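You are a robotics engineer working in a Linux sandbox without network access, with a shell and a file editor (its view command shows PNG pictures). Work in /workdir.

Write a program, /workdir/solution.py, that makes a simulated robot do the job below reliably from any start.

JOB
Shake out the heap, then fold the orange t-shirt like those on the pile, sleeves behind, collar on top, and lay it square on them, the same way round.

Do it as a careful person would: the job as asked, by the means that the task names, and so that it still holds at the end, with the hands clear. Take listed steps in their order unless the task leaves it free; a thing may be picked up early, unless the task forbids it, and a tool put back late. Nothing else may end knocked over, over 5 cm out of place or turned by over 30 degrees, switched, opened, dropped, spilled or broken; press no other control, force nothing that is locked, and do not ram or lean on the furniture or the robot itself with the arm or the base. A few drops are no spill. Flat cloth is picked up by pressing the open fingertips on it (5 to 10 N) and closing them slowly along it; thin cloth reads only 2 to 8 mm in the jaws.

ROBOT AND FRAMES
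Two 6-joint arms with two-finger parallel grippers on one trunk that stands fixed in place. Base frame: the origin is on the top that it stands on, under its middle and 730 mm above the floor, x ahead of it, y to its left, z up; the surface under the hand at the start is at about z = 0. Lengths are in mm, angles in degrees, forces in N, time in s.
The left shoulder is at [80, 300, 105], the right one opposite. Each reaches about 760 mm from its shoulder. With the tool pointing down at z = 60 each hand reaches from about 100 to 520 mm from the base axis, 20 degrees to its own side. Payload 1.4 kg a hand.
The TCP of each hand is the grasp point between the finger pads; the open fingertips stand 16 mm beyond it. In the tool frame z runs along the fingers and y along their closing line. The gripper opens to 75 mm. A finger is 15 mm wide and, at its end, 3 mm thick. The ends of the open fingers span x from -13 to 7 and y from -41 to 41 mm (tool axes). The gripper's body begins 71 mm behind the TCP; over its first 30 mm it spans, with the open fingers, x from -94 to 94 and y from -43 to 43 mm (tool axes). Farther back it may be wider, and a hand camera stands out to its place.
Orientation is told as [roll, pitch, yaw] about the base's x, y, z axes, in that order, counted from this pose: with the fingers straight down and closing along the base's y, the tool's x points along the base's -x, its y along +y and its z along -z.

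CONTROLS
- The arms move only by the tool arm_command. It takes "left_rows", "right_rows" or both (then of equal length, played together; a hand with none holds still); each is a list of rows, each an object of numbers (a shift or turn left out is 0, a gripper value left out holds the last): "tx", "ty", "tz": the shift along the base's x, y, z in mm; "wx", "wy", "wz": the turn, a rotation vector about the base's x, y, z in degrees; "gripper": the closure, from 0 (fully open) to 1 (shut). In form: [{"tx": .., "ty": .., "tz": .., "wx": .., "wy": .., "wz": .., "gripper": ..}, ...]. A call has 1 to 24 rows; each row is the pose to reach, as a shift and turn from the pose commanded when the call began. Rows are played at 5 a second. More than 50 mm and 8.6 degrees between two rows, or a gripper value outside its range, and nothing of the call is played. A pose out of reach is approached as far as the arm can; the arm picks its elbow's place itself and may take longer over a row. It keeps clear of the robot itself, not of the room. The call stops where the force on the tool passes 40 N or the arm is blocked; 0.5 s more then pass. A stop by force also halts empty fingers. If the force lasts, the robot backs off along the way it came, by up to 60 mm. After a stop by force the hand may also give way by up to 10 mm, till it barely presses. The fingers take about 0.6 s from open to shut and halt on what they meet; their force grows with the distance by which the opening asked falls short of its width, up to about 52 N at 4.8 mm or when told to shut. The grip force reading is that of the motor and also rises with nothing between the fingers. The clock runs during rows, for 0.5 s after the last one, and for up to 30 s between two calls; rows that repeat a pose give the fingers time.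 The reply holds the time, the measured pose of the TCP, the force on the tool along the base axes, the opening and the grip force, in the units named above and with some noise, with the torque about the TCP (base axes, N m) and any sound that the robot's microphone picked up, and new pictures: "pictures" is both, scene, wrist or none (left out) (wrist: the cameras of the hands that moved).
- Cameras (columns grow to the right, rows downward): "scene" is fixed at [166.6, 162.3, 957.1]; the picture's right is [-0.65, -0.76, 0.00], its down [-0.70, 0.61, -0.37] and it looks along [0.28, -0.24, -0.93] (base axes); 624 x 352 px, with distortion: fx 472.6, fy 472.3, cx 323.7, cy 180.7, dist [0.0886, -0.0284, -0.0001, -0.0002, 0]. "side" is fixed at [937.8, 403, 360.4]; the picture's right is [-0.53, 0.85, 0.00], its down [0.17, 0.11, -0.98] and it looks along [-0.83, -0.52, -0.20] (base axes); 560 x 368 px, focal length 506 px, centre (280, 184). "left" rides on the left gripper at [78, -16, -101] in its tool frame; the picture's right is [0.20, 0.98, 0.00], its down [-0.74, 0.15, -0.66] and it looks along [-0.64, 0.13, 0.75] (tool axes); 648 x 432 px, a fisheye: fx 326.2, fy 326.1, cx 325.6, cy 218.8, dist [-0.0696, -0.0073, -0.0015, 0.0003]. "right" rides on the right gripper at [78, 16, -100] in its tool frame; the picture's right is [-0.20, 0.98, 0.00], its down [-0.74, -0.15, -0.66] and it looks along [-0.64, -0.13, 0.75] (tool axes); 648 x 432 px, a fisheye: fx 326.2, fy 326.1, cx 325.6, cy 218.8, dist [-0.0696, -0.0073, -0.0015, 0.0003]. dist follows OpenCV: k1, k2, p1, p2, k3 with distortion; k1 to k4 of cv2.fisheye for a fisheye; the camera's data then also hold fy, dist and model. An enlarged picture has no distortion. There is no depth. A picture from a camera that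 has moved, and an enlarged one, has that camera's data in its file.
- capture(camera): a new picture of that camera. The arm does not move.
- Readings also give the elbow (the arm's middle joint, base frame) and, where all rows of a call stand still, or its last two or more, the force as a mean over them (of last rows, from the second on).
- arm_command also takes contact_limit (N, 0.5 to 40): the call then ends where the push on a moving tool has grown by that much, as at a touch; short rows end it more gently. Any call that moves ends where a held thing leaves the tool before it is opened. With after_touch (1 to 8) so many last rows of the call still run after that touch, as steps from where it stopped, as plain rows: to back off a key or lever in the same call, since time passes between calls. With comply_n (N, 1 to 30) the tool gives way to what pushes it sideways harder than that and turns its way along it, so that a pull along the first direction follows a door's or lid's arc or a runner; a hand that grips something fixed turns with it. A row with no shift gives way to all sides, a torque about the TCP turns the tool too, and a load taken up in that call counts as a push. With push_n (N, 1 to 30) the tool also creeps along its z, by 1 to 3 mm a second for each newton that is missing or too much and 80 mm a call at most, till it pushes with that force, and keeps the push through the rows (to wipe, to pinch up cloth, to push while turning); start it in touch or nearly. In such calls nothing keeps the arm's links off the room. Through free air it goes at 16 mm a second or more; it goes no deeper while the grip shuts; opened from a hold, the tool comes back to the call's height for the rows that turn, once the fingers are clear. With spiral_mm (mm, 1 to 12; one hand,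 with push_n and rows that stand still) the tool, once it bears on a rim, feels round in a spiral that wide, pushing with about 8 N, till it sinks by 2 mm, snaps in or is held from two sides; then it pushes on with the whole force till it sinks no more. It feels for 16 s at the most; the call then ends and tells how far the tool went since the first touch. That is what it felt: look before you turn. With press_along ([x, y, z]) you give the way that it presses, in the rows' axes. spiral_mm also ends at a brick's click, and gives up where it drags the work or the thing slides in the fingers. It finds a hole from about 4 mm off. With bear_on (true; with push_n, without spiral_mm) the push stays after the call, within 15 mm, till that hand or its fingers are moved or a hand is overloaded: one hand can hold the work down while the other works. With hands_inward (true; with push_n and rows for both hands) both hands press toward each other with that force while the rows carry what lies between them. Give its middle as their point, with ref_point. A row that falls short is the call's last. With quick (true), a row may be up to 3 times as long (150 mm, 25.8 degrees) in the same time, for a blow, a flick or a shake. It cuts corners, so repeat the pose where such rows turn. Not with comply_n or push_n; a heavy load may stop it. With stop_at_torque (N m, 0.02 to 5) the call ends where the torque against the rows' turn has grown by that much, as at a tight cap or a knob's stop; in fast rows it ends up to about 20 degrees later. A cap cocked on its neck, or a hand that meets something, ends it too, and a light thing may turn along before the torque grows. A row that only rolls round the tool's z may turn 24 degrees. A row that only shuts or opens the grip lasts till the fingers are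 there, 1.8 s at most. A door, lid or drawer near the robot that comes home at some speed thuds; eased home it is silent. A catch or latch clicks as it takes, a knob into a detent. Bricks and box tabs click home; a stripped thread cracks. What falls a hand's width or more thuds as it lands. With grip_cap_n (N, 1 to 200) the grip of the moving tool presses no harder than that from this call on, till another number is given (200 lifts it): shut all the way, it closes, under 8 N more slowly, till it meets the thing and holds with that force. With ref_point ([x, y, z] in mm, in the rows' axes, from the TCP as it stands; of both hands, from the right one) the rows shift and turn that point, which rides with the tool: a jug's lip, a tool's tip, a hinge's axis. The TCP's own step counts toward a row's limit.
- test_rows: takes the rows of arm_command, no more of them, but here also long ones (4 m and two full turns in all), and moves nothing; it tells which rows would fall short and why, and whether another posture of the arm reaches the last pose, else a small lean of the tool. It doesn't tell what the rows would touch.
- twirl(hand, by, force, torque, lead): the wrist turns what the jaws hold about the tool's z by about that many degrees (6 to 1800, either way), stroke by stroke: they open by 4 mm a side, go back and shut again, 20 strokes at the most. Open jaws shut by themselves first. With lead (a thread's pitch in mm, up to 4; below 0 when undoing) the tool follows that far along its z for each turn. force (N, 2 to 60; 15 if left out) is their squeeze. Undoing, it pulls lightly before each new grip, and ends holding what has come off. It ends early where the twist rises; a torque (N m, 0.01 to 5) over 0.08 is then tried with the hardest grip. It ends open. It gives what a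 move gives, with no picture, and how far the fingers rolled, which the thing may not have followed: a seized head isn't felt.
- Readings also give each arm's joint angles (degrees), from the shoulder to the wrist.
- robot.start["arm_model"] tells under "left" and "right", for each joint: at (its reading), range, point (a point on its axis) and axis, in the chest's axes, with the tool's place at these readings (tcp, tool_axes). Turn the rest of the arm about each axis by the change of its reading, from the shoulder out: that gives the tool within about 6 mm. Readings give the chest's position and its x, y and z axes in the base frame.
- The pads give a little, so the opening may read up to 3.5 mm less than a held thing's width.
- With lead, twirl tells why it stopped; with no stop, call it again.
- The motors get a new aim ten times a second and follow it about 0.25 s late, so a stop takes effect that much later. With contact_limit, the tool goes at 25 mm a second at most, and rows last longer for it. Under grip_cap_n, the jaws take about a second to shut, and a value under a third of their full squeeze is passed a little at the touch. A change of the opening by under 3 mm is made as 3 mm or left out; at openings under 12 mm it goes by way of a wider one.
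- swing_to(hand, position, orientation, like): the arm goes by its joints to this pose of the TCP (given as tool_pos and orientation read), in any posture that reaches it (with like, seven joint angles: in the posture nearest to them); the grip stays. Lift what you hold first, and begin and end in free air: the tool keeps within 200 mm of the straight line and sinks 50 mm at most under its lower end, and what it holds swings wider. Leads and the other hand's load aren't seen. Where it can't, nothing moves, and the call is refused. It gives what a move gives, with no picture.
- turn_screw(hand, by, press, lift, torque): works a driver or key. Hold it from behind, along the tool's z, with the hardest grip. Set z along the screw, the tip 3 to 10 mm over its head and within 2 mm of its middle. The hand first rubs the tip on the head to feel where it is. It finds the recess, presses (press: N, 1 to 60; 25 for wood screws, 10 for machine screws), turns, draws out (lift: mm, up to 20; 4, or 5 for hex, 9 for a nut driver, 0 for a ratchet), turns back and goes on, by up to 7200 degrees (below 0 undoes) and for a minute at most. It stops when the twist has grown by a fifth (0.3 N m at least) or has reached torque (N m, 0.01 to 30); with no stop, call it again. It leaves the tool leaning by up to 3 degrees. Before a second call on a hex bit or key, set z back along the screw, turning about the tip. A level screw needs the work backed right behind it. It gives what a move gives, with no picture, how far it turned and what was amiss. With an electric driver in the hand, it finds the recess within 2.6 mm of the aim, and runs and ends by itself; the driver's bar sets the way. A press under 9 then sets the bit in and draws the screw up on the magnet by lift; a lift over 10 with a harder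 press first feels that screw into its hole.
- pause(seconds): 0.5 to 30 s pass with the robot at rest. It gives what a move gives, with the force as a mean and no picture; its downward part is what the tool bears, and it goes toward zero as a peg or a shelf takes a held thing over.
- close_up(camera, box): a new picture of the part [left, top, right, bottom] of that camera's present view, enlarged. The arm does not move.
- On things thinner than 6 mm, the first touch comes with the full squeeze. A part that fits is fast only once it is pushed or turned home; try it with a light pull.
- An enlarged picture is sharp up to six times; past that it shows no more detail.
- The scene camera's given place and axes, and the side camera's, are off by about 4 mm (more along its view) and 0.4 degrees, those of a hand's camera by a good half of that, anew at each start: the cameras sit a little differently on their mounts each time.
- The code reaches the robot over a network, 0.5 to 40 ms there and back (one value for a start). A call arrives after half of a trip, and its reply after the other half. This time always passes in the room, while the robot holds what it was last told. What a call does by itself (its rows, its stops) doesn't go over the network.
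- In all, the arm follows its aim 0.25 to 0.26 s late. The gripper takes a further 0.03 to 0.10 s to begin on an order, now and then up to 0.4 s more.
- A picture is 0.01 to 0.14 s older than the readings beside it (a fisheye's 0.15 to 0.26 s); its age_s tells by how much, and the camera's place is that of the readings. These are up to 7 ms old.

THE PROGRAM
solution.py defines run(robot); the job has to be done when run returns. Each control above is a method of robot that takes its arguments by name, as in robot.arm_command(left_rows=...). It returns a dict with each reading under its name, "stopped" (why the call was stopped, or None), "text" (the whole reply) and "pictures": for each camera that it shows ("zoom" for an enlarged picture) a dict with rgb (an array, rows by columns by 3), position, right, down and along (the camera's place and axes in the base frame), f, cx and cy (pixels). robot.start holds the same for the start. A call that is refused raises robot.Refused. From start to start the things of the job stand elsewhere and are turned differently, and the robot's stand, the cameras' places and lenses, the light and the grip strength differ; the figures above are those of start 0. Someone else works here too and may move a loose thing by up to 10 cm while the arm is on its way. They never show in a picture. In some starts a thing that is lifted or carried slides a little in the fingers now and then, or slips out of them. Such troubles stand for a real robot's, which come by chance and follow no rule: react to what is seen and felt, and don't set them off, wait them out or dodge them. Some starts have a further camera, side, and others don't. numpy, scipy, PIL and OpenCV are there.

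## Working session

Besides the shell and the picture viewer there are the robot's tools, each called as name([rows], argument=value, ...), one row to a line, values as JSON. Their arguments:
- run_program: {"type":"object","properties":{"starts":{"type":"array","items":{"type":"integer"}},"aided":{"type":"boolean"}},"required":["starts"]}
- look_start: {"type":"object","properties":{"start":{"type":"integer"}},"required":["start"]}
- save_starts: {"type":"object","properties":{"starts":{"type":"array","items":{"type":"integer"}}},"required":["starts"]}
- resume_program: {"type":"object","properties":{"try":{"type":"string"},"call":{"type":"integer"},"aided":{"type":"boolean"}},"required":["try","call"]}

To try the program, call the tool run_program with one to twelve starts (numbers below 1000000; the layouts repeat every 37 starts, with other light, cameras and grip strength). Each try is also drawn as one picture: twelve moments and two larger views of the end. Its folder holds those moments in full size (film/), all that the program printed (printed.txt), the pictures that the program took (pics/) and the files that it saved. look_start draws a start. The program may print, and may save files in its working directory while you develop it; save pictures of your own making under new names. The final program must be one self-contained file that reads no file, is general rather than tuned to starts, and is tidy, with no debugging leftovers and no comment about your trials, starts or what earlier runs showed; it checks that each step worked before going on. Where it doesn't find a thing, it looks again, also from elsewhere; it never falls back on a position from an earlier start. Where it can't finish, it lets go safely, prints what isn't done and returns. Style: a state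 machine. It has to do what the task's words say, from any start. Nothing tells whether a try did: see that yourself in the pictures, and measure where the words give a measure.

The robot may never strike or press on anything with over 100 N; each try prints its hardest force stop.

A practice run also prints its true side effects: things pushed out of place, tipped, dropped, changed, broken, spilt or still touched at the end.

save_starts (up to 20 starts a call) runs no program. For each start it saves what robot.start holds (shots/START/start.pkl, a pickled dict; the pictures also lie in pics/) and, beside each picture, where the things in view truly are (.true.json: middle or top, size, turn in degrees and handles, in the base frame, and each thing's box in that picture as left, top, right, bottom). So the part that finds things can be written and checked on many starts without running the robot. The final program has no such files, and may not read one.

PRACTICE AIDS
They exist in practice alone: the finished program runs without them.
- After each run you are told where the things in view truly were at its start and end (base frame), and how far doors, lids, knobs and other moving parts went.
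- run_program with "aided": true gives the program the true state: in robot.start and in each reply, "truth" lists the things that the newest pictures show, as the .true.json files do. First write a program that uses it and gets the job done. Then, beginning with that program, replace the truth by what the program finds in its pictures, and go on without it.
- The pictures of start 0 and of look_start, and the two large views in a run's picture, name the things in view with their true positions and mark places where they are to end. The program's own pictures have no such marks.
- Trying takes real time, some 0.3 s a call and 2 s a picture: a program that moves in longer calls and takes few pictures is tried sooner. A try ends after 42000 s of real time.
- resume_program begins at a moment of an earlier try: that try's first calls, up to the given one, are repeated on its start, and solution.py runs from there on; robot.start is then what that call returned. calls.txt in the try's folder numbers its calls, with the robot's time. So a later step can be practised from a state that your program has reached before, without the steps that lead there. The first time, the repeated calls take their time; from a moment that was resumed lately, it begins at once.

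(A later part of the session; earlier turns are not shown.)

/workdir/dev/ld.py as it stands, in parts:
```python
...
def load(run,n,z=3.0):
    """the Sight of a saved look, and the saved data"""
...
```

```bash
cd /workdir/runs; for s in 226 228 239 247 252 254; do echo == $s; awk '/^PACKET/{p=$0} /^PILE/{q=$0} /^PINCH/{pi=$0; n=0; delete c} /^  #/{c[n++]=$0} /stack -> SQUARE_UP/{print p; print q; print pi; for(i=0;i<n;i++) print substr(c[i],1,150); w=1} /^OVERH/{if(w){print; w=0}}' 095_start$s/log.txt; done
```

```text
== 226
PACKET [296, 168] 129.0 [232, 209] short 10 fill 0.89
PILE [-118, 262] 92.0 ('truth at', [-3, 0], 0.0)
PINCH [('l', (0, -10, 0), (0, -40, 0), 7.8)] [0]
  #581 t=950.3 (+6.6, 24 rows, real 5296) l [216, 255, 24] F[-1, 1, 15] w13.8 r [176, -502, 337] F[1, 0, -1] w0.0  
  #582 t=951.0 (+0.7, 1 rows, real 5309) l [217, 255, 26] F[-1, 2, 7] w13.2 r [176, -502, 337] F[1, 1, -1] w0.0  
  #583 t=956.3 (+5.3, 24 rows, real 5386) l [139, 155, 189] F[0, 0, 1] w12.3 r [176, -502, 337] F[0, 0, -1] w0.0  
  #584 t=961.7 (+5.4, 24 rows, real 5456) l [-119, 278, 285] F[0, 0, 0] w11.7 r [176, -502, 337] F[0, 0, 0] w0.0  
  #585 t=963.4 (+1.7, 6 rows, real 5480) l [-119, 279, 293] F[0, -1, -3] w11.7 r [176, -502, 337] F[0, 1, -1] w0.0  
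  #586 t=966.0 (+2.6, 8 rows, real 5494) l [-119, 280, 353] F[1, 0, -1] w0.0 r [176, -502, 337] F[0, 0, -1] w0.0  
OVERHANG far,left,near,right [4, 33, -14, 10] b [11, 5, 15, 13] skew -4 fill 0.74 collar 24 6.1 sh 37 cr 0.10 flaw 1.73 True 99.0
== 228
PACKET [410, -177] 214.1 [223, 194] short 6 fill 0.95
PILE [122, -528] 172.6 ('truth at', [-4, 4], -0.6)
PINCH [('r', (0, 0, 0), (0, -40, 0), 8.8)] [0]
  #246 t=425.3 (+6.0, 22 rows, real 2563) l [176, 503, 343] F[1, 0, 0] w0.0 r [308, -248, 22] F[-1, 0, 12] w9.2  
  #247 t=426.0 (+0.7, 1 rows, real 2581) l [176, 503, 343] F[0, 0, 0] w0.0 r [311, -248, 25] F[0, -1, 4] w8.6  
  #248 t=431.3 (+5.3, 24 rows, real 2700) l [176, 503, 343] F[0, -2, -1] w0.0 r [314, -250, 159] F[1, 1, 0] w7.3  
  #249 t=436.7 (+5.4, 24 rows, real 2824) l [176, 503, 343] F[0, -1, -2] w0.0 r [116, -512, 282] F[0, -1, 1] w6.6  
  #250 t=438.6 (+1.9, 7 rows, real 2856) l [176, 503, 343] F[0, 0, 0] w0.0 r [116, -512, 290] F[-1, 1, -3] w6.6  
  #251 t=441.1 (+2.5, 8 rows, real 2877) l [176, 503, 343] F[1, 0, -1] w0.0 r [117, -513, 351] F[-1, 0, 0] w0.0  
OVERHANG far,left,near,right [0, 43, -8, -24] b [11, 7, 9, 4] skew -0 fill 0.81 collar 5 3.7 sh 19 cr 0.08 flaw 1.72 True 97.0
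== 239
PACKET [438, -144] 210.9 [225, 203] short -5 fill 0.93
PILE [198, -554] 179.3 ('truth at', [-2, 1], -0.3)
PINCH [('r', (0, -10, 0), (0, -40, 0), 7.7)] [0]
  #206 t=334.4 (+3.9, 11 rows, real 1686) l [180, 505, 341] F[0, 0, 0] w0.0 r [224, -425, 173] F[-1, 1, 0] w70.0  
  #207 t=339.7 (+5.3, 24 rows, real 1725) l [180, 505, 341] F[0, 0, 0] w0.0 r [338, -200, 22] F[-1, 0, 10] w23.5  
  #208 t=341.2 (+1.5, 2 rows, real 1759) l [180, 505, 341] F[0, 0, 0] w0.0 r [340, -200, 22] F[-1, 0, 11] w7.3  
  #209 t=341.9 (+0.7, 1 rows, real 1776) l [180, 505, 341] F[-1, -1, 0] w0.0 r [342, -200, 26] F[-1, 0, 2] w7.3  
  #210 t=347.3 (+5.4, 24 rows, real 1910) l [180, 505, 341] F[0, 0, -1] w0.0 r [325, -212, 162] F[2, 1, 1] w6.6  
  #211 t=352.6 (+5.3, 24 rows, real 2019) l [180, 505, 341] F[0, 0, 0] w0.0 r [180, -538, 286] F[1, 1, -1] w6.2  
  #212 t=354.1 (+1.5, 5 rows, real 2050) l [180, 505, 341] F[1, 0, 1] w0.0 r [181, -540, 296] F[0, 0, -2] w6.2  
  #213 t=356.7 (+2.6, 8 rows, real 2072) l [180, 505, 341] F[0, 0, 0] w0.0 r [179, -540, 357] F[1, 0, 0] w0.0  
OVERHANG far,left,near,right [-4, 20, -3, 11] b [10, 4, 8, 1] skew -1 fill 0.84 collar -2 4.1 sh 10 cr 0.12 flaw 1.22 True 95.0
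PACKET [396, -58] 240.1 [234, 168] short -2 fill 0.91
PILE [197, -554] 178.2 ('truth at', [-2, 1], 0.8)
PINCH [('r', (0, 10, 0), (0, -40, 0), 11.4)] [0]
  #411 t=735.3 (+3.5, 10 rows, real 4054) l [177, 502, 341] F[-1, -1, 0] w0.0 r [201, -436, 164] F[-1, 0, -1] w70.2  
  #412 t=737.8 (+2.5, 10 rows, real 4055) l [177, 502, 341] F[0, 1, 0] w0.0 r [331, -285, 144] F[-1, 1, -1] w70.2  
  #413 t=742.4 (+4.6, 20 rows, real 4089) l [177, 502, 341] F[-1, 0, 1] w0.0 r [337, -149, 27] F[-2, 0, 13] w12.5  
  #414 t=743.1 (+0.7, 1 rows, real 4099) l [177, 502, 341] F[0, 0, 0] w0.0 r [339, -149, 31] F[-3, -2, 3] w12.3  
  #415 t=748.5 (+5.4, 24 rows, real 4218) l [177, 502, 341] F[-1, 0, 0] w0.0 r [332, -158, 156] F[-1, 0, -1] w11.0  
  #416 t=753.8 (+5.3, 24 rows, real 4445) l [177, 502, 341] F[-1, 0, 0] w0.0 r [200, -474, 270] F[-1, 2, -2] w9.9  
  #417 t=756.6 (+2.8, 11 rows, real 4576) l [177, 502, 341] F[0, 0, 0] w0.0 r [180, -540, 296] F[-1, 0, -2] w9.9  
  #418 t=759.1 (+2.5, 8 rows, real 4631) l [177, 502, 341] F[0, 1, -1] w0.0 r [179, -540, 355] F[0, -1, 0] w0.0  
OVERHANG far,left,near,right [-12, 26, 4, -27] b [5, 5, 8, 6] skew -3 fill 0.83 collar -7 4.9 sh -8 cr 0.12 flaw 1.10 True 107.0
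== 247
PACKET [375, 107] 133.8 [222, 176] short 8 fill 0.92
PILE [-152, 180] 148.0 ('truth at', [-3, -2], -1.0)
PINCH [('l', (0, -20, 0), (0, -40, 0), 27.8)] [0]
  #233 t=396.4 (+6.1, 24 rows, real 2591) l [292, 178, 27] F[-1, 0, 14] w35.0 r [178, -502, 342] F[1, 0, 1] w0.0  
  #234 t=397.5 (+1.1, 3 rows, real 2620) l [294, 177, 27] F[-2, 0, 14] w11.0 r [178, -502, 342] F[0, 0, 0] w0.0  
  #235 t=398.3 (+0.8, 1 rows, real 2639) l [295, 178, 29] F[-2, 1, 5] w11.0 r [178, -502, 342] F[0, 0, -1] w0.0  
  #236 t=403.6 (+5.3, 24 rows, real 2780) l [53, 130, 216] F[1, -1, -2] w10.0 r [178, -502, 342] F[1, 0, 0] w0.0  
  #237 t=408.1 (+4.5, 20 rows, real 2883) l [-165, 197, 297] F[0, 0, -3] w9.8 r [178, -502, 342] F[-1, 0, 0] w0.0  
  #238 t=410.9 (+2.8, 9 rows, real 2903) l [-162, 198, 355] F[0, 0, 1] w0.0 r [178, -502, 342] F[0, 1, 1] w0.0  
OVERHANG far,left,near,right [-1, 28, -15, -23] b [6, 5, 4, 7] skew 4 fill 0.84 collar 4 4.9 sh 28 cr 0.08 flaw 1.14 True 100.0
== 252
PACKET [408, 96] 142.7 [223, 205] short -3 fill 0.90
PILE [-172, 158] 139.6 ('truth at', [-2, -3], -1.6)
PINCH [('l', (0, -10, 0), (0, -40, 0), 7.3)] [0]
  #413 t=775.1 (+6.2, 24 rows, real 4982) l [309, 157, 23] F[0, 1, 11] w34.6 r [178, -503, 341] F[0, 0, -2] w0.0  
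  #414 t=776.7 (+1.6, 3 rows, real 5009) l [312, 154, 23] F[0, 1, 11] w7.2 r [178, -503, 341] F[0, 1, -1] w0.0  
  #415 t=777.4 (+0.7, 1 rows, real 5021) l [312, 154, 26] F[-1, 0, 1] w7.0 r [178, -503, 341] F[0, 1, -1] w0.0  
  #416 t=782.7 (+5.3, 24 rows, real 5094) l [106, 131, 199] F[0, 0, 0] w6.5 r [178, -503, 341] F[0, 0, -2] w0.0  
  #417 t=787.9 (+5.2, 23 rows, real 5166) l [-184, 169, 296] F[0, 0, -2] w6.2 r [178, -503, 341] F[1, 1, -1] w0.0  
  #418 t=790.4 (+2.5, 8 rows, real 5183) l [-184, 171, 356] F[0, 0, 0] w0.0 r [178, -503, 341] F[0, 0, 0] w0.0  
OVERHANG far,left,near,right [4, 29, -3, 5] b [11, 4, 11, 3] skew -2 fill 0.81 collar 9 2.8 sh 7 cr 0.13 flaw 1.36 True 94.0
== 254
PACKET [312, 68] 165.6 [227, 189] short 2 fill 0.93
PILE [-62, 478] 58.1 ('truth at', [-1, 0], -1.1)
PINCH [('l', (0, 20, 0), (0, -40, 0), 15.9)] [0]
  #246 t=430.7 (+6.8, 24 rows, real 2690) l [202, 92, 28] F[-1, 2, 11] w57.3 r [180, -504, 338] F[-1, 0, 0] w0.0  
  #247 t=432.4 (+1.7, 5 rows, real 2754) l [203, 90, 30] F[0, 1, 12] w13.3 r [180, -504, 338] F[-1, 0, -1] w0.0  
  #248 t=433.1 (+0.7, 1 rows, real 2775) l [203, 88, 34] F[-1, 1, 3] w13.1 r [180, -504, 338] F[-1, -1, -1] w0.0  
  #249 t=438.6 (+5.5, 24 rows, real 2913) l [270, 183, 173] F[0, 0, -1] w12.2 r [180, -504, 338] F[-1, 0, -1] w0.0  
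  #250 t=443.9 (+5.3, 24 rows, real 3052) l [35, 528, 267] F[0, 0, -2] w11.5 r [180, -504, 338] F[-1, 0, -1] w0.0  
  #251 t=447.0 (+3.1, 13 rows, real 3125) l [-53, 494, 294] F[0, -1, -2] w11.3 r [180, -504, 338] F[0, 0, 0] w0.0  
  #252 t=449.5 (+2.5, 8 rows, real 3156) l [-52, 488, 351] F[-1, -1, 1] w0.0 r [180, -504, 338] F[-1, 0, 1] w0.0  
OVERHANG far,left,near,right [-10, 48, 4, -42] b [2, 15, 7, 4] skew 4 fill 0.81 collar -10 3.7 sh 11 cr 0.09 flaw 1.93 True 99.0
```

```bash
cd /workdir/dev; cat mk.py | head -20; R=../runs/095_start; python3 mk.py 6 270 ${R}222/v1[1-3].jpg ${R}226/v1[3-5].jpg ${R}226/v2[3-5].jpg ${R}232/v0[6-8].jpg ${R}239/v0[6-8].jpg ${R}252/v0[7-9].jpg ${R}252/v2[1-3].jpg ${R}244/v0[89].jpg ${R}244/v10.jpg ${R}228/v09.jpg ${R}228/v1[01].jpg ${R}239/v19.jpg ${R}239/v2[01].jpg
```

```text
import sys,glob,cv2,numpy as np
def mont(files,cols,w,out='dev/m.png',label=True):
    ims=[]
    for f in files:
        im=cv2.imread(f) if isinstance(f,str) else f
        im=cv2.resize(im,(w,int(im.shape[0]*w/im.shape[1])),interpolation=cv2.INTER_AREA)
        if isinstance(f,str) and label:
            t=f.replace('runs/','').replace('pics/','').replace('.png','').replace('.jpg','').replace('start','s')
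            cv2.putText(im,t,(3,12),0,0.42,(0,0,0),3);cv2.putText(im,t,(3,12),0,0.42,(0,255,255),1)
        ims.append(im)
    rows=[]; cols=min(cols,len(ims))
    for i in range(0,len(ims),cols):
        g=ims[i:i+cols];h=max(x.shape[0] for x in g)
        g=[np.pad(x,((0,h-x.shape[0]),(0,0),(0,0))) for x in g]
        while len(g)<cols:g.append(np.zeros_like(g[0]))
        rows.append(np.hstack(g))
    cv2.imwrite(out,np.vstack(rows))
if __name__=='__main__':
    mont(sys.argv[3:],int(sys.argv[1]),int(sys.argv[2]))
```

View /workdir/dev/m.png

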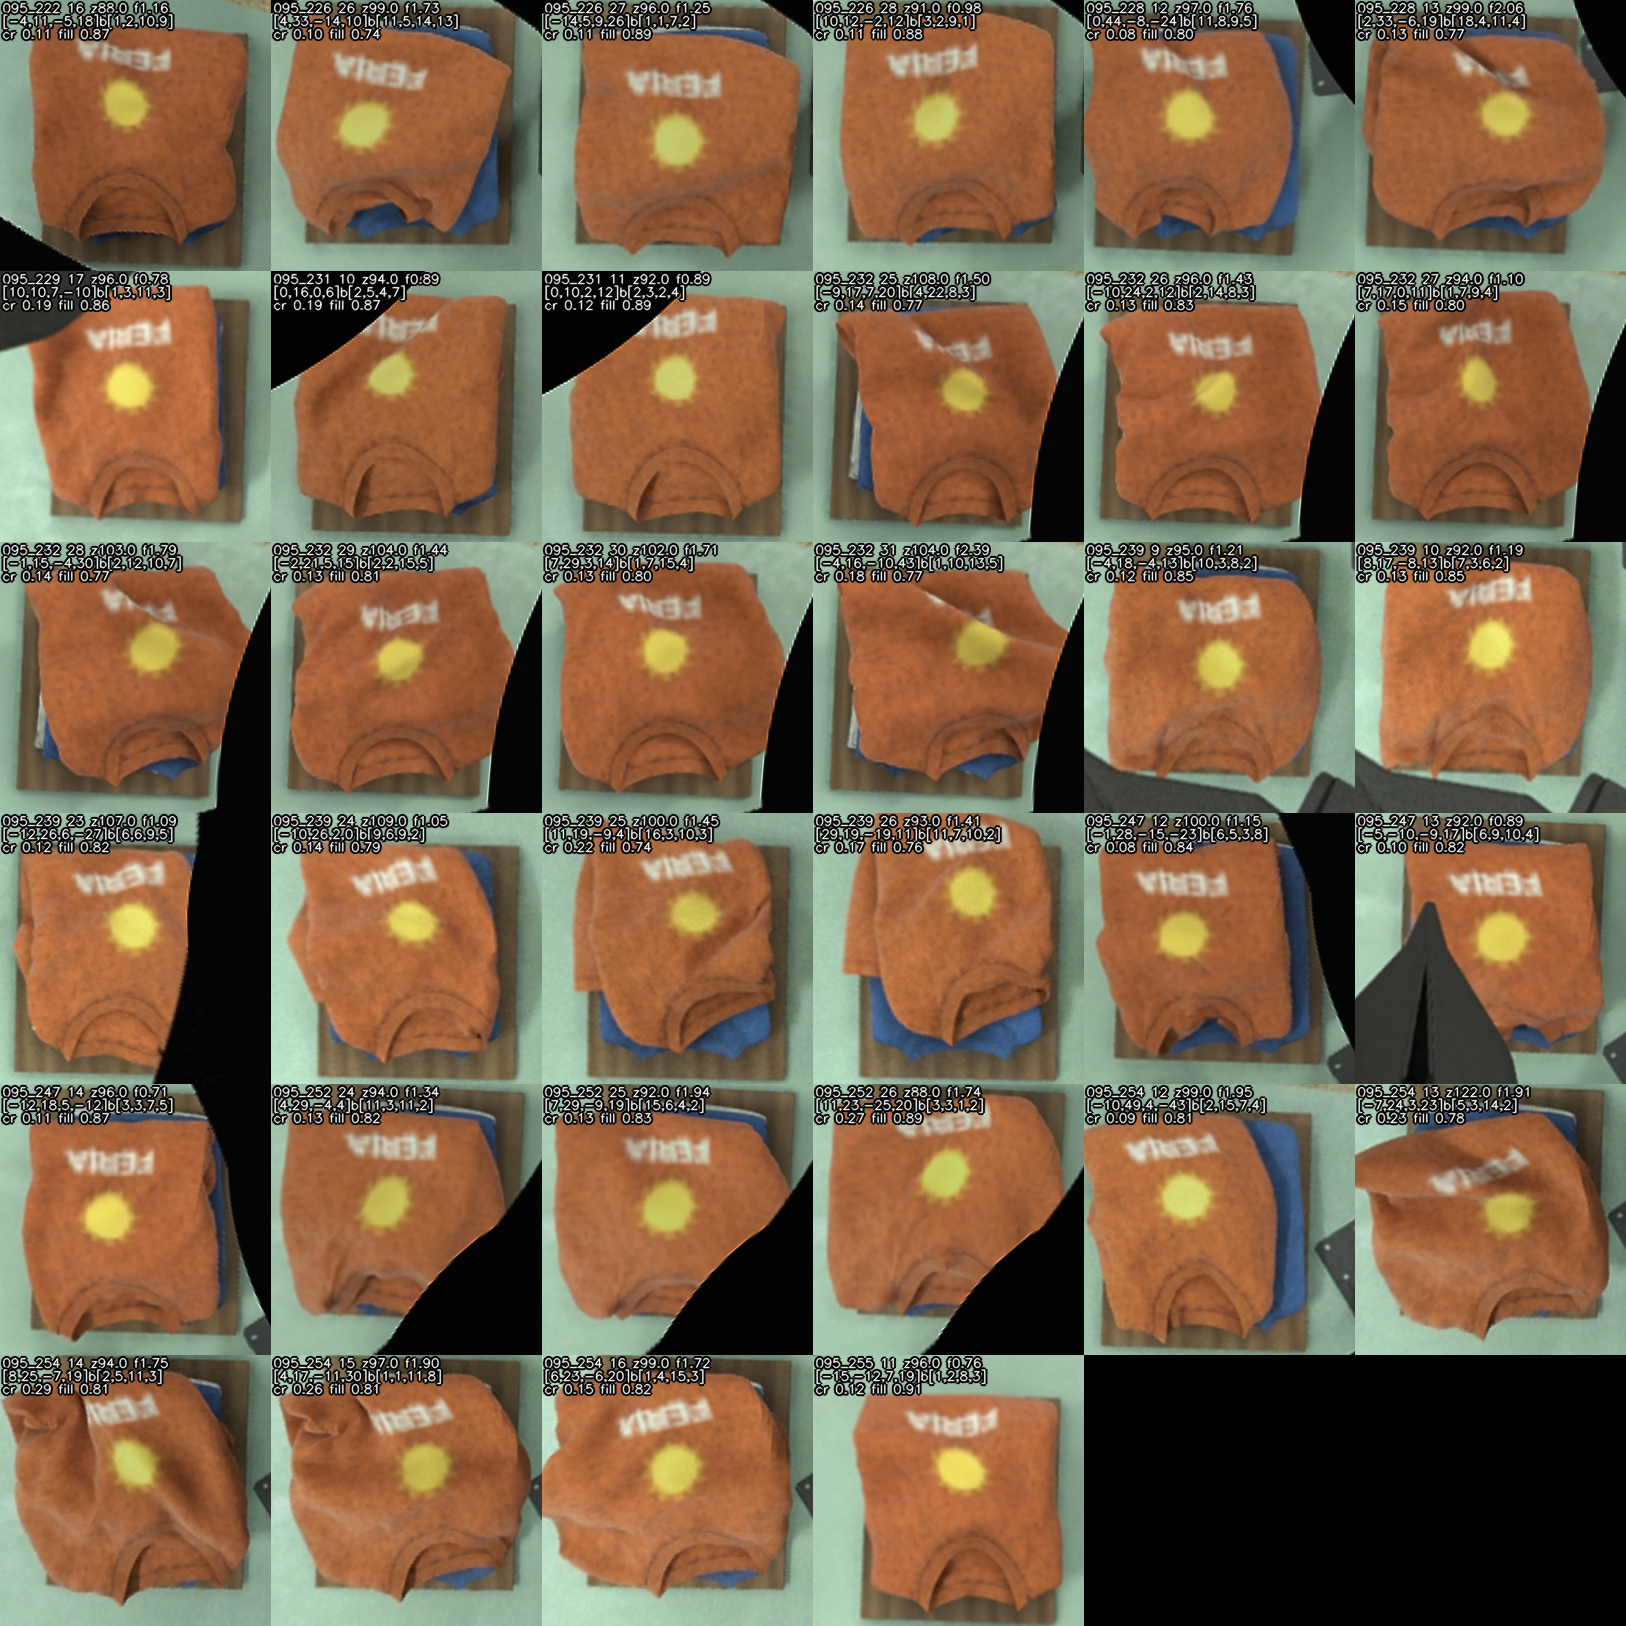

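```bash
cd /workdir; R=runs/095_start; python3 dev/mk.py 6 270 ${R}222/v1[1-3].jpg ${R}226/v1[3-5].jpg ${R}226/v2[3-5].jpg ${R}232/v0[6-8].jpg ${R}239/v0[6-8].jpg ${R}252/v0[7-9].jpg ${R}252/v2[1-3].jpg ${R}244/v0[89].jpg ${R}244/v10.jpg ${R}228/v09.jpg ${R}228/v1[01].jpg ${R}239/v19.jpg ${R}239/v2[01].jpg; ls -l dev/m.png
```

```text
-rw-r--r-- 1 agent agent 2245460 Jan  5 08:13 dev/m.png
```

View /workdir/dev/m.png

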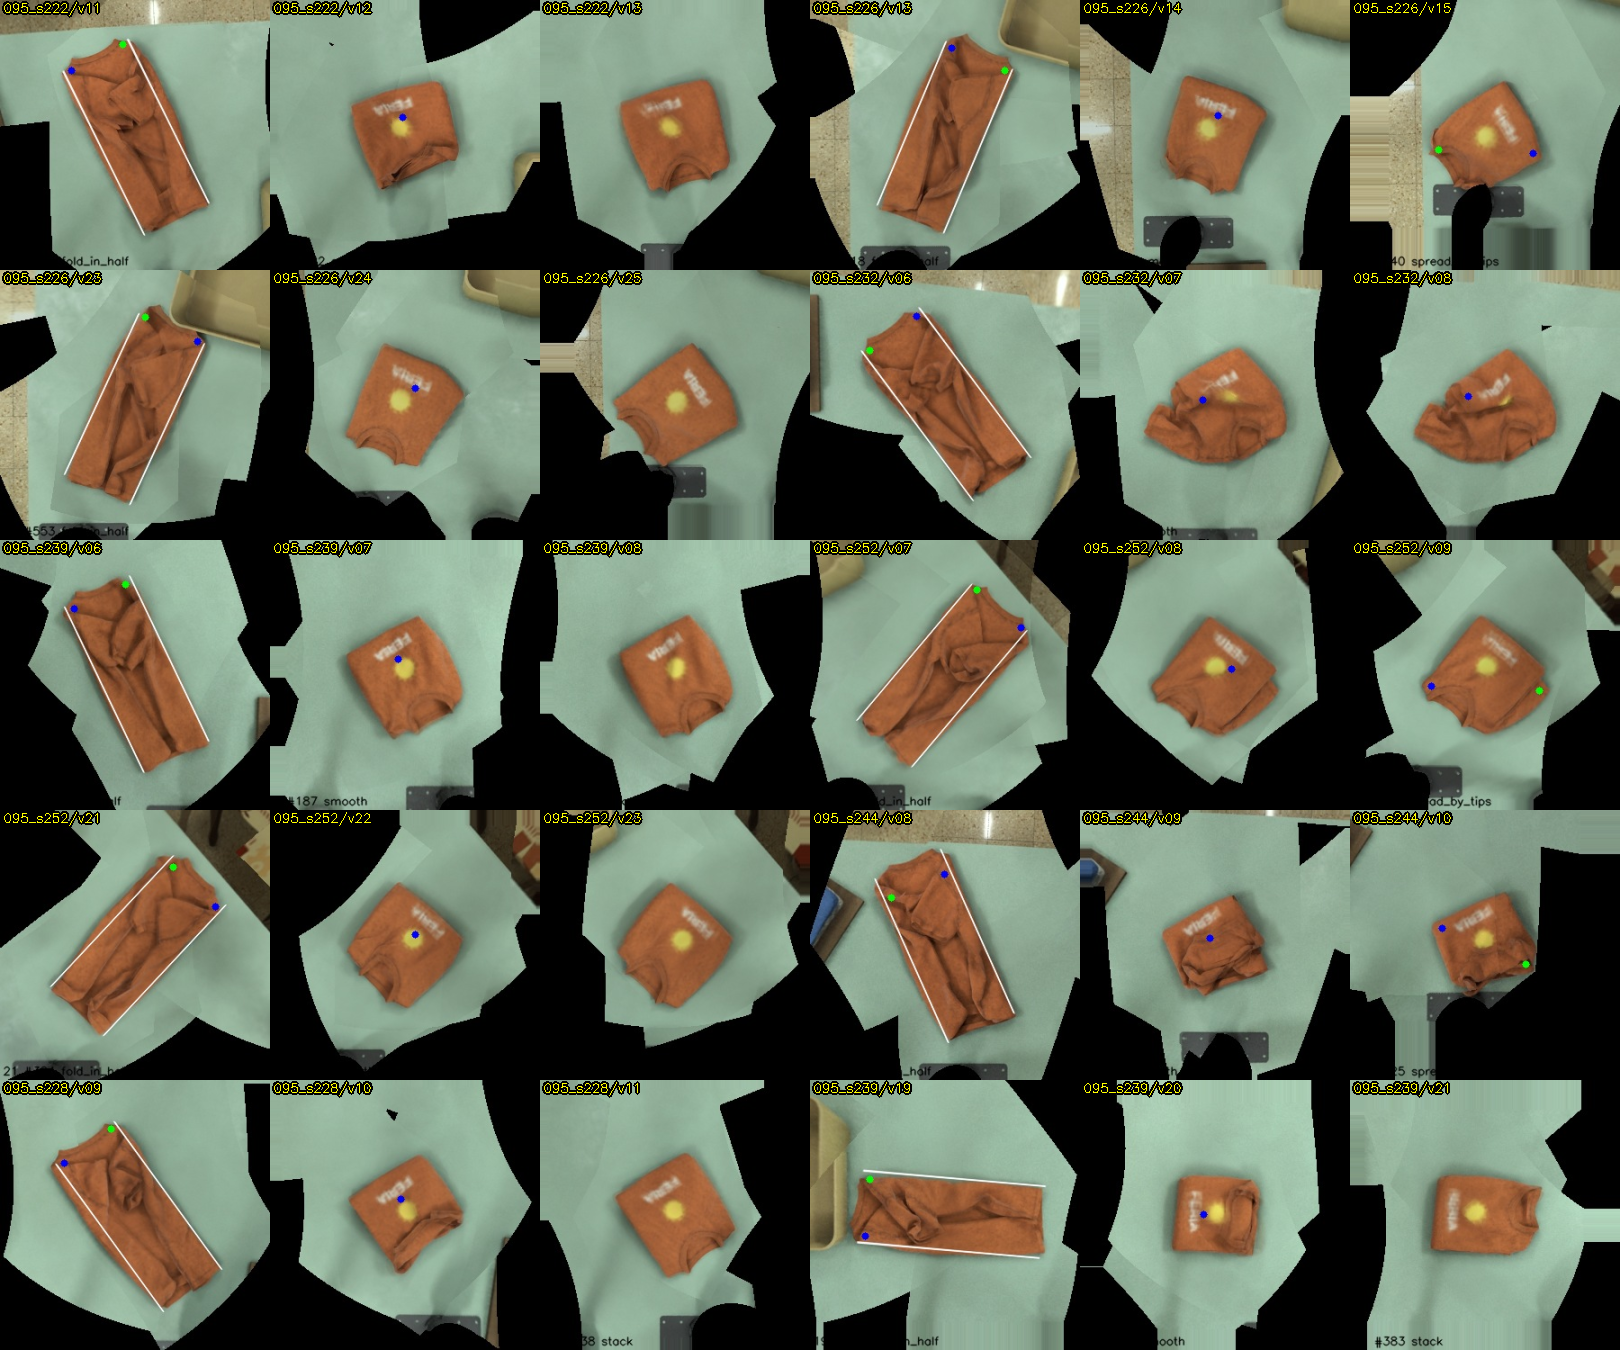

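```bash
cd /workdir/dev; cat > t56.py <<'E'
import sys,glob,pickle,numpy as np
for no in sys.argv[1:]:
  for d in sorted(glob.glob(f'/workdir/runs/{no}*')):
    last=None; out=[]
    for f in sorted(glob.glob(d+'/look*.pkl')):
        D=pickle.load(open(f,'rb')); T=D['truth']
        now={k:np.r_[v['centre'][:2],v.get('yaw',0)] for k,v in T.items() if 'folded' in k or 'board' in k or 'basket' in k or 'tray' in k}
        if last:
            for k in now:
                if k in last and np.abs(now[k]-last[k]).max()>4: out.append((f[-6:-4],D['tag'],k[7:12],(now[k]-last[k]).round().astype(int).tolist()))
        last=now
    if out: print(d[-12:],out)
E
python3 t56.py 080 089 095; grep -n -A32 'square_up -> SHAKE_OUT' ../runs/095_start228/log.txt | cut -c1-190
```

```text
089_start189 [('20', '20 #378 square_up ', 'blue ', [8, 0, 0]), ('20', '20 #378 square_up ', 'white', [8, -1, 1])]
095_start226 [('27', '27 #609 square_up ', 'blue ', [13, -4, 3]), ('27', '27 #609 square_up ', 'white', [14, -7, -357])]
095_start228 [('15', '15 #291 spread_by_tips ', 'blue ', [-12, -30, -5]), ('15', '15 #291 spread_by_tips ', 'white', [-12, -26, -4])]
245:STATE square_up -> SHAKE_OUT call 271 t 470 real 3065 cpu 0.3
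246-LOOK 13 13 #271 shake_out  call 271 area 41212 {'own_corners': [[163, -580, 51], [125, -615, 59], [158, -575, 70], [130, -487, 64]], 'neck': [208, -542, 51], 'top_z': 99, 'lies_open': 0.
247-  #274 t=473.3 (+2.8, 10 rows, real 3067) l [176, 503, 343] F[1, 0, -1] w0.0 r [69, -649, 240] F[0, 2, -1] w0.0  
248-  #275 t=475.2 (+1.9, 7 rows, real 3068) l [176, 503, 343] F[0, 0, 0] w0.0 r [-113, -738, 239] F[0, 0, 0] w0.0  
249-  #277 t=477.0 (+1.8, 6 rows, real 3070) l [176, 503, 343] F[0, 0, -1] w0.0 r [177, -597, 231] F[-1, -1, 1] w0.0  
250-  #279 t=478.7 (+1.7, 6 rows, real 3072) l [176, 503, 343] F[0, 0, -2] w0.0 r [56, -515, 222] F[0, -1, 1] w0.0  
251-LOOK 14 14 #280 fetch  call 280 area 36256 {'own_corners': [[163, -580, 51], [125, -615, 59], [158, -575, 70], [130, -487, 64]], 'neck': [208, -542, 51], 'top_z': 99, 'lies_open': 0.29}
252-PINCH [('r', (-30, 0, 0), (-30, 0, 0), 7.3)] [0]
253-  #281 t=486.5 (+7.8, 24 rows, real 3134) l [176, 503, 343] F[0, 0, 0] w0.0 r [164, -405, 20] F[-1, 2, 6] w1.7  
254-  #282 t=487.3 (+0.8, 1 rows, real 3148) l [176, 503, 343] F[0, 0, -1] w0.0 r [166, -407, 22] F[-2, 2, 0] w1.7  
255-  #283 t=492.6 (+5.3, 24 rows, real 3194) l [176, 503, 343] F[0, 0, -2] w0.0 r [397, -215, 112] F[-1, 0, 0] w1.3  
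256-  #284 t=493.4 (+0.8, 1 rows, real 3202) l [176, 503, 343] F[0, 0, 0] w0.0 r [404, -248, 49] F[-4, 0, -1] w1.3  
257-  #285 t=495.7 (+2.3, 7 rows, real 3223) l [176, 503, 343] F[0, 0, 0] w0.0 r [402, -248, 136] F[0, -1, 0] w0.0  
258-  #286 t=498.1 (+2.4, 9 rows, real 3226) l [176, 503, 343] F[0, 0, -1] w0.0 r [237, -529, 240] F[1, 0, 1] w0.0  
259-  #288 t=501.5 (+3.4, 14 rows, real 3229) l [176, 503, 343] F[0, 0, -1] w0.0 r [423, -70, 238] F[-1, 0, 0] w0.0  
260-  #290 t=503.7 (+2.2, 8 rows, real 3231) l [176, 503, 343] F[1, -1, -1] w0.0 r [266, -448, 328] F[1, 0, 1] w0.0  
261-LOOK 15 15 #291 spread_by_tips  call 291 area 40420 {'own_corners': [[279, -57, 3], [305, 3, 5], [481, -135, 1], [368, -171, 49]], 'neck': [432, -175, 45], 'top_z': 67, 'lies_open': 0.3}
262-PINCH [('l', (0, 0, 0), (0, 0, 0), 4.0), ('r', (0, 0, 0), (0, 0, 0), 4.1)] [0, 0]
263-  #292 t=507.3 (+3.6, 11 rows, real 3235) l [408, 277, 241] F[2, 0, 1] w44.6 r [336, -374, 214] F[-1, 0, -1] w45.2  
264-  #293 t=512.5 (+5.2, 23 rows, real 3283) l [326, -5, 23] F[-1, 1, 7] w5.0 r [438, -272, 17] F[1, 1, 6] w4.3  
265-  #294 t=513.2 (+0.7, 1 rows, real 3296) l [326, -5, 26] F[-1, 3, 0] w5.0 r [440, -271, 22] F[2, -1, 1] w4.3  
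266-  #295 t=516.5 (+3.3, 12 rows, real 3352) l [434, 59, 485] F[-2, 1, -3] w4.6 r [488, -224, 487] F[2, 2, 3] w3.6  
267-  #296 t=517.3 (+0.8, 1 rows, real 3367) l [432, 72, 484] F[0, 0, 0] w4.6 r [492, -238, 487] F[0, 0, -1] w3.6  
268-  #297 t=518.1 (+0.8, 1 rows, real 3383) l [429, 89, 484] F[1, -1, 2] w4.6 r [495, -253, 488] F[-1, 1, -1] w3.6  
269-  #298 t=518.9 (+0.8, 1 rows, real 3396) l [427, 103, 482] F[0, -1, -1] w4.6 r [497, -266, 491] F[-1, 2, 0] w3.6  
270-  #299 t=519.7 (+0.8, 1 rows, real 3407) l [424, 114, 480] F[1, -3, 2] w4.3 r [498, -274, 493] F[0, 4, 1] w3.6  
271-LAYDOWN span 388 [210, -140, 10] run 450 pull 8 True
272-  #300 t=525.4 (+5.7, 24 rows, real 3476) l [411, 104, 226] F[2, -1, 1] w4.3 r [488, -274, 224] F[2, 1, 2] w3.6  
273-  #301 t=527.7 (+2.3, 9 rows, real 3505) l [182, 46, 32] F[1, -1, 1] w4.3 r [254, -327, 31] F[2, 2, 0] w3.6  
274-  #302 t=530.3 (+2.6, 8 rows, real 3523) l [156, 54, 133] F[1, 0, -1] w0.0 r [228, -333, 133] F[0, 0, -1] w0.0  
275-  #303 t=533.0 (+2.7, 10 rows, real 3524) l [390, 74, 331] F[1, -2, 2] w0.0 r [189, -489, 319] F[1, 0, -1] w0.0  
276-  #304 t=534.1 (+1.1, 3 rows, real 3525) l [405, 85, 360] F[-1, 0, 0] w0.0 r [177, -501, 341] F[-1, 1, -2] w0.0  
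277-  #306 t=536.7 (+2.6, 10 rows, real 3527) l [261, 483, 344] F[0, 0, 1] w0.0 r [377, -303, 302] F[1, 1, 2] w0.0  
```

```bash
cd /workdir/dev; grep -n -B3 -A12 'fold_sides -> FOLD_IN_HALF' ../runs/095_start232/log.txt | head -20 | cut -c1-220; grep -n -A12 'fold_sides -> FOLD_IN_HALF' ../runs/095_start244/log.txt | head -14| cut -c1-220; grep -n 'has_changed' -A10 src/d_look.py
```

```text
133-  #167 t=257.2 (+2.9, 11 rows, real 1436) l [180, 506, 344] F[2, 1, 1] w0.0 r [458, -437, 170] F[3, -1, 0] w0.0  
134-  #168 t=259.1 (+1.9, 7 rows, real 1437) l [180, 505, 344] F[0, 0, 1] w0.0 r [566, -273, 232] F[-3, -1, -3] w0.0  
135-BODY [241, -419] 37 len 415 k 4.0 [82, 77, 74, 76, 87, 95, 97] [81, 82, 84, 85, 81, 85, 89]
136:STATE fold_sides -> FOLD_IN_HALF call 169 t 259 real 1438 cpu 0.4
137-BODY [241, -420] 37 len 415 k 3.9 [82, 77, 73, 76, 86, 94, 96] [81, 82, 85, 86, 82, 86, 90]
138-LOOK 6 6 #169 fold_in_half  call 169 area 70080 {'own_corners': [[270, -427, 3], [243, -376, 4], [462, -232, 13], [468, -227, 31]], 'neck': [583, -167, 2], 'top_z': 45, 'lies_open': 0.5}
139-PINCH [('r', (-30, 20, 0), (-30, 0, 0), 4.9), ('l', (15, -40, 0), (15, -30, -45), 12.8)] [0, 0]
140-  #170 t=263.0 (+3.9, 11 rows, real 1441) l [387, 432, 332] F[-1, 0, -2] w46.3 r [429, -550, 197] F[-3, 2, -2] w46.3  
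141-  #171 t=268.4 (+5.4, 24 rows, real 1468) l [511, -130, 30] F[3, -4, 1] w46.3 r [602, -231, 32] F[1, 1, 1] w46.3  
142-  #172 t=271.0 (+2.6, 10 rows, real 1505) l [513, -136, 26] F[-4, 3, 5] w2.6 r [595, -230, 24] F[-4, 0, 5] w3.8  
143-  #173 t=272.2 (+1.2, 2 rows, real 1523) l [513, -134, 34] F[1, 0, -1] w2.6 r [596, -228, 29] F[-5, 0, -1] w3.8  
144-  #174 t=277.5 (+5.3, 24 rows, real 1598) l [295, -288, 99] F[3, -4, 1] w2.6 r [372, -398, 77] F[0, 1, 2] w3.8  
145-  #175 t=278.2 (+0.7, 1 rows, real 1614) l [284, -297, 70] F[1, -1, 0] w2.6 r [361, -406, 50] F[0, 0, 0] w3.8  
146-  #176 t=281.1 (+2.9, 10 rows, real 1658) l [242, -301, 142] F[-1, 0, 0] w0.0 r [339, -450, 136] F[-1, 0, 0] w0.0  
147-STATE fold_in_half -> SMOOTH call 176 t 281 real 1658 cpu 0.9
148-  #177 t=283.9 (+2.8, 11 rows, real 1661) l [360, 405, 357] F[1, 0, 1] w0.0 r [316, -269, 238] F[0, 0, -3] w0.0  
--
340-  #361 t=663.7 (+2.8, 11 rows, real 3784) l [179, 504, 340] F[1, 0, 1] w0.0 r [554, -314, 266] F[2, 0, 3] w0.0  
341-  #362 t=664.8 (+1.1, 3 rows, real 3785) l [179, 504, 340] F[0, 0, 0] w0.0 r [559, -310, 278] F[2, 0, 1] w0.0  
342-BODY [262, -417] 39 len 384 k 4.6 [80, 80, 88, 91, 82, 80, 80] [79, 84, 89, 93, 95, 92, 93]
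168:STATE fold_sides -> FOLD_IN_HALF call 201 t 326 real 2067 cpu 0.4
169-BODY [176, -340] 24 len 399 k 5.0 [80, 88, 89, 92, 89, 85, 88] [80, 84, 82, 80, 83, 85, 87]
170-LOOK 8 8 #201 fold_in_half  call 201 area 68880 {'own_corners': [[194, -365, 7], [199, -281, 9], [462, -218, 9], [419, -188, 28]], 'neck': [554, -182, 5], 'top_z': 40, 'lies_open': 0.49}
171-PINCH [('r', (-15, 10, 0), (-15, 10, 0), 2.4), ('l', (45, -40, 0), (45, 0, -30), 11.8)] [0, 0]
172-  #202 t=333.2 (+7.6, 24 rows, real 2102) l [451, -154, 25] F[-1, 1, 7] w31.1 r [516, -255, 19] F[-4, 0, 5] w28.2  
173-  #203 t=334.5 (+1.3, 4 rows, real 2128) l [452, -155, 25] F[0, -2, 6] w7.1 r [515, -253, 20] F[-1, -1, 7] w8.3  
174-  #204 t=335.9 (+1.4, 2 rows, real 2149) l [452, -154, 29] F[0, -1, 0] w7.0 r [517, -252, 23] F[0, 0, 0] w4.4  
175-  #205 t=340.0 (+4.1, 18 rows, real 2211) l [241, -242, 61] F[1, 0, -1] w6.8 r [303, -349, 42] F[0, 1, 2] w4.3  
176-  #206 t=343.8 (+3.8, 14 rows, real 2268) l [197, -234, 147] F[1, 0, 0] w0.0 r [273, -378, 130] F[0, 0, -1] w0.0  
177-STATE fold_in_half -> SMOOTH call 206 t 344 real 2268 cpu 1.5
178-  #207 t=346.7 (+2.9, 12 rows, real 2270) l [291, 372, 348] F[2, 0, 0] w0.0 r [304, -322, 281] F[0, 0, 1] w0.0  
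179-  #208 t=348.8 (+2.1, 8 rows, real 2272) l [178, 503, 340] F[0, 0, -1] w0.0 r [311, -164, 231] F[0, 0, 0] w0.0  
180-  #210 t=351.6 (+2.8, 11 rows, real 2274) l [178, 503, 340] F[0, -1, 0] w0.0 r [396, -253, 210] F[0, 0, 0] w0.0  
--
158:    def has_changed(self, sight):
159-        """Whether something stands beside the shirt where the table was bare."""
160-        strange = sight.mosaic.mask(lambda tint: (np.abs(redness(tint) - blueness(tint)) > 0.3) & ~is_orange(tint))
161-        was_bare = self.grid.sample(self.room, sight.grid.points) > 25.0
162-        return opened(strange & was_bare & (sight.depth < -20.0), 6).any()
163-
164-
```

```bash
cd /workdir/runs; grep -h -B2 -A4 '^BRUSH' 095_start226/log.txt | grep -v LOOK | cut -c1-150; for d in 089_* 095_*; do awk -v d=$d '/^PACKET/{if(b){print d,p,"|",b,"|",substr($0,8); b=""}; p=substr($0,8)} /^BRUSH/{b=substr($0,7)}' $d/log.txt | sed 's/, /,/g; s/_start/_/'; done
```

```text
PACKET [383, 211] 160.5 [225, 196] short 6 fill 0.88
BRUSH [('l', (0, 0, 0), (30, 0, 15), 4.9)]
  #432 t=649.8 (+5.6, 24 rows, real 3329) l [280, 243, 38] F[2, 0, 0] w75.0 r [177, -503, 341] F[0, 0, 1] w0.0  
  #433 t=654.9 (+5.1, 21 rows, real 3414) l [166, 280, 130] F[0, 1, 0] w0.0 r [177, -503, 341] F[1, 0, 1] w0.0  
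  #434 t=657.9 (+3.0, 12 rows, real 3438) l [282, 279, 264] F[0, 0, -1] w0.0 r [176, -504, 339] F[0, 0, 0] w0.0  
  #436 t=659.5 (+1.6, 5 rows, real 3450) l [426, 158, 252] F[0, 1, -1] w0.0 r [176, -504, 339] F[0, -1, 1] w0.0  
--
PACKET [386, 160] 150.9 [235, 203] short 3 fill 0.89
BRUSH [('l', (0, 0, 0), (-30, 0, 0), 3.7)]
  #566 t=926.5 (+5.7, 24 rows, real 5224) l [244, 237, 38] F[3, -2, 0] w75.0 r [178, -501, 341] F[0, 0, 0] w0.0  
  #567 t=929.6 (+3.1, 11 rows, real 5240) l [185, 274, 131] F[2, 0, 0] w0.0 r [178, -501, 341] F[0, 1, 0] w0.0  
  #568 t=931.8 (+2.2, 8 rows, real 5241) l [404, 304, 250] F[0, 0, 0] w0.0 r [178, -501, 341] F[0, 0, 0] w0.0  
  #570 t=933.4 (+1.6, 5 rows, real 5243) l [310, 162, 231] F[1, -1, 0] w0.0 r [178, -501, 341] F[1, 0, 1] w0.0  
089_186 [429,-227] 194.7 [193,190] short 14 fill 0.94 | [('r',(0,0,0),(-15,0,0),1.9)] | [430,-226] 194.0 [219,189] short -2 fill 0.91
089_189 [367,173] 161.2 [245,195] short 2 fill 0.92 | [('l',(0,0,0),(15,0,15),4.0)] | [365,174] 160.8 [242,194] short 7 fill 0.92
089_191 [408,-188] 213.0 [229,200] short 26 fill 0.84 | [('r',(0,0,0),(0,0,0),0.8)] | [410,-189] 212.5 [234,200] short -2 fill 0.93
089_191 [430,-177] 216.9 [244,199] short -1 fill 0.90 | [('r',(0,-10,0),(0,0,0),0.5)] | [428,-179] 216.4 [244,197] short -3 fill 0.91
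089_195 [441,-272] 221.6 [240,193] short -4 fill 0.90 | [('r',(0,0,0),(0,0,0),0.2)] | [441,-273] 221.7 [242,190] short -10 fill 0.91
089_202 [425,-137] 205.5 [240,181] short -6 fill 0.93 | [('r',(0,-10,0),(0,0,0),0.7)] | [426,-139] 205.1 [240,181] short -4 fill 0.94
089_203 [368,-162] 195.6 [201,181] short -9 fill 0.85 | [('r',(0,0,0),(0,0,-15),1.4)] | [365,-162] 194.7 [213,181] short -10 fill 0.85
089_205 [405,-217] 184.4 [225,191] short 3 fill 0.90 | [('r',(0,0,0),(0,0,0),0.7)] | [405,-220] 183.2 [226,191] short 2 fill 0.90
089_210 [418,160] 159.7 [228,176] short 6 fill 0.91 | [('l',(0,0,0),(0,10,0),1.3)] | [363,144] 144.4 [233,180] short 0 fill 0.92
089_215 [389,77] 136.3 [231,183] short 7 fill 0.86 | [('l',(0,0,0),(0,0,0),0.6)] | [387,77] 135.3 [234,186] short 8 fill 0.86
089_217 [322,111] 205.5 [229,190] short -3 fill 0.91 | [('l',(0,0,0),(0,0,0),0.0)] | [234,68] 204.8 [218,192] short 20 fill 0.87
089_218 [429,-233] 216.1 [242,206] short -7 fill 0.91 | [('r',(0,0,0),(0,0,0),0.3)] | [429,-234] 216.1 [241,208] short 0 fill 0.90
095_222 [444,-247] 199.9 [197,215] short 17 fill 0.92 | [('r',(0,-10,0),(0,-10,0),0.6)] | [442,-251] 197.0 [217,213] short -3 fill 0.92
095_222 [439,-247] 195.7 [217,203] short -3 fill 0.92 | [('r',(0,0,0),(0,0,0),0.0)] | [437,-309] 160.7 [217,205] short -1 fill 0.93
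095_226 [383,211] 160.5 [225,196] short 6 fill 0.88 | [('l',(0,0,0),(30,0,15),4.9)] | [306,216] 151.7 [246,229] short -1 fill 0.66
095_226 [386,160] 150.9 [235,203] short 3 fill 0.89 | [('l',(0,0,0),(-30,0,0),3.7)] | [319,176] 139.0 [245,231] short -1 fill 0.76
095_228 [413,-175] 214.8 [201,194] short 39 fill 0.91 | [('r',(0,0,0),(0,0,0),0.5)] | [410,-176] 214.2 [223,194] short 6 fill 0.95
095_229 [373,-177] 197.6 [190,187] short 21 fill 0.92 | [('r',(0,0,0),(-15,10,0),2.9)] | [329,-165] 208.7 [232,197] short -0 fill 0.80
095_231 [364,-67] 171.5 [219,198] short -12 fill 0.93 | [('r',(0,0,0),(0,0,0),0.2)] | [365,-67] 171.4 [222,197] short -9 fill 0.94
095_232 [430,-227] 230.3 [249,274] short 1 fill 0.77 | [('r',(0,0,0),(0,0,0),0.1)] | [427,-213] 239.8 [267,260] short 26 fill 0.71
095_232 [427,-213] 239.8 [267,260] short 26 fill 0.71 | [('r',(0,0,0),(0,0,0),0.1)] | [397,-217] 252.2 [277,257] short 142 fill 0.70
095_232 [397,-217] 252.2 [277,257] short 142 fill 0.70 | [('r',(0,0,0),(0,0,0),0.0)] | [346,-232] 269.7 [294,246] short 30 fill 0.68
095_232 [446,-280] 223.3 [220,197] short -2 fill 0.90 | [('r',(0,0,0),(0,0,0),0.2)] | [401,-331] 219.5 [225,197] short -1 fill 0.92
095_232 [401,-330] 220.0 [225,198] short -1 fill 0.92 | [('r',(0,0,0),(0,0,0),0.0)] | [401,-298] 217.2 [224,195] short 1 fill 0.92
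095_232 [401,-297] 217.6 [224,195] short 1 fill 0.92 | [('r',(0,0,0),(0,0,0),0.0)] | [359,-298] 217.0 [225,197] short 2 fill 0.91
095_239 [441,-146] 210.1 [223,207] short -5 fill 0.93 | [('r',(0,-10,0),(0,0,0),0.5)] | [438,-144] 210.8 [225,203] short -5 fill 0.93
095_239 [348,-42] 266.8 [184,168] short 37 fill 0.95 | [('r',(0,0,0),(0,0,0),0.2)] | [348,-42] 266.7 [232,168] short -5 fill 0.92
095_239 [348,-43] 266.7 [232,168] short -5 fill 0.92 | [('r',(0,0,0),(0,0,0),0.0)] | [397,-60] 238.3 [232,169] short -0 fill 0.91
095_244 [364,-236] 209.4 [189,197] short 142 fill 0.87 | [('r',(0,0,0),(0,0,15),1.5)] | [287,-294] 204.6 [186,198] short 30 fill 0.90
095_244 [402,-271] 194.2 [220,199] short -1 fill 0.93 | [('r',(0,0,0),(15,0,15),2.5)] | [400,-271] 194.1 [221,197] short 1 fill 0.93
095_247 [407,113] 143.8 [220,178] short 7 fill 0.92 | [('l',(0,0,0),(0,0,0),1.0)] | [375,107] 133.9 [222,176] short 8 fill 0.92
095_252 [365,67] 138.9 [220,225] short -4 fill 0.88 | [('r',(0,0,0),(0,0,0),0.3)] | [363,66] 137.4 [221,227] short 1 fill 0.86
095_252 [407,95] 140.4 [214,209] short -4 fill 0.90 | [('l',(0,-10,0),(0,0,0),0.5)] | [407,96] 142.1 [222,205] short -3 fill 0.90
095_254 [337,129] 206.5 [232,183] short 2 fill 0.91 | [('l',(0,0,0),(0,0,0),0.0)] | [273,89] 199.6 [235,185] short -1 fill 0.92
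095_254 [274,88] 199.3 [235,185] short -1 fill 0.93 | [('l',(0,0,0),(0,0,0),0.0)] | [312,68] 165.3 [228,188] short 3 fill 0.93
095_255 [460,-243] 206.8 [227,193] short -6 fill 0.95 | [('r',(0,-10,0),(0,-10,0),0.8)] | [457,-245] 204.8 [229,195] short -6 fill 0.94
```

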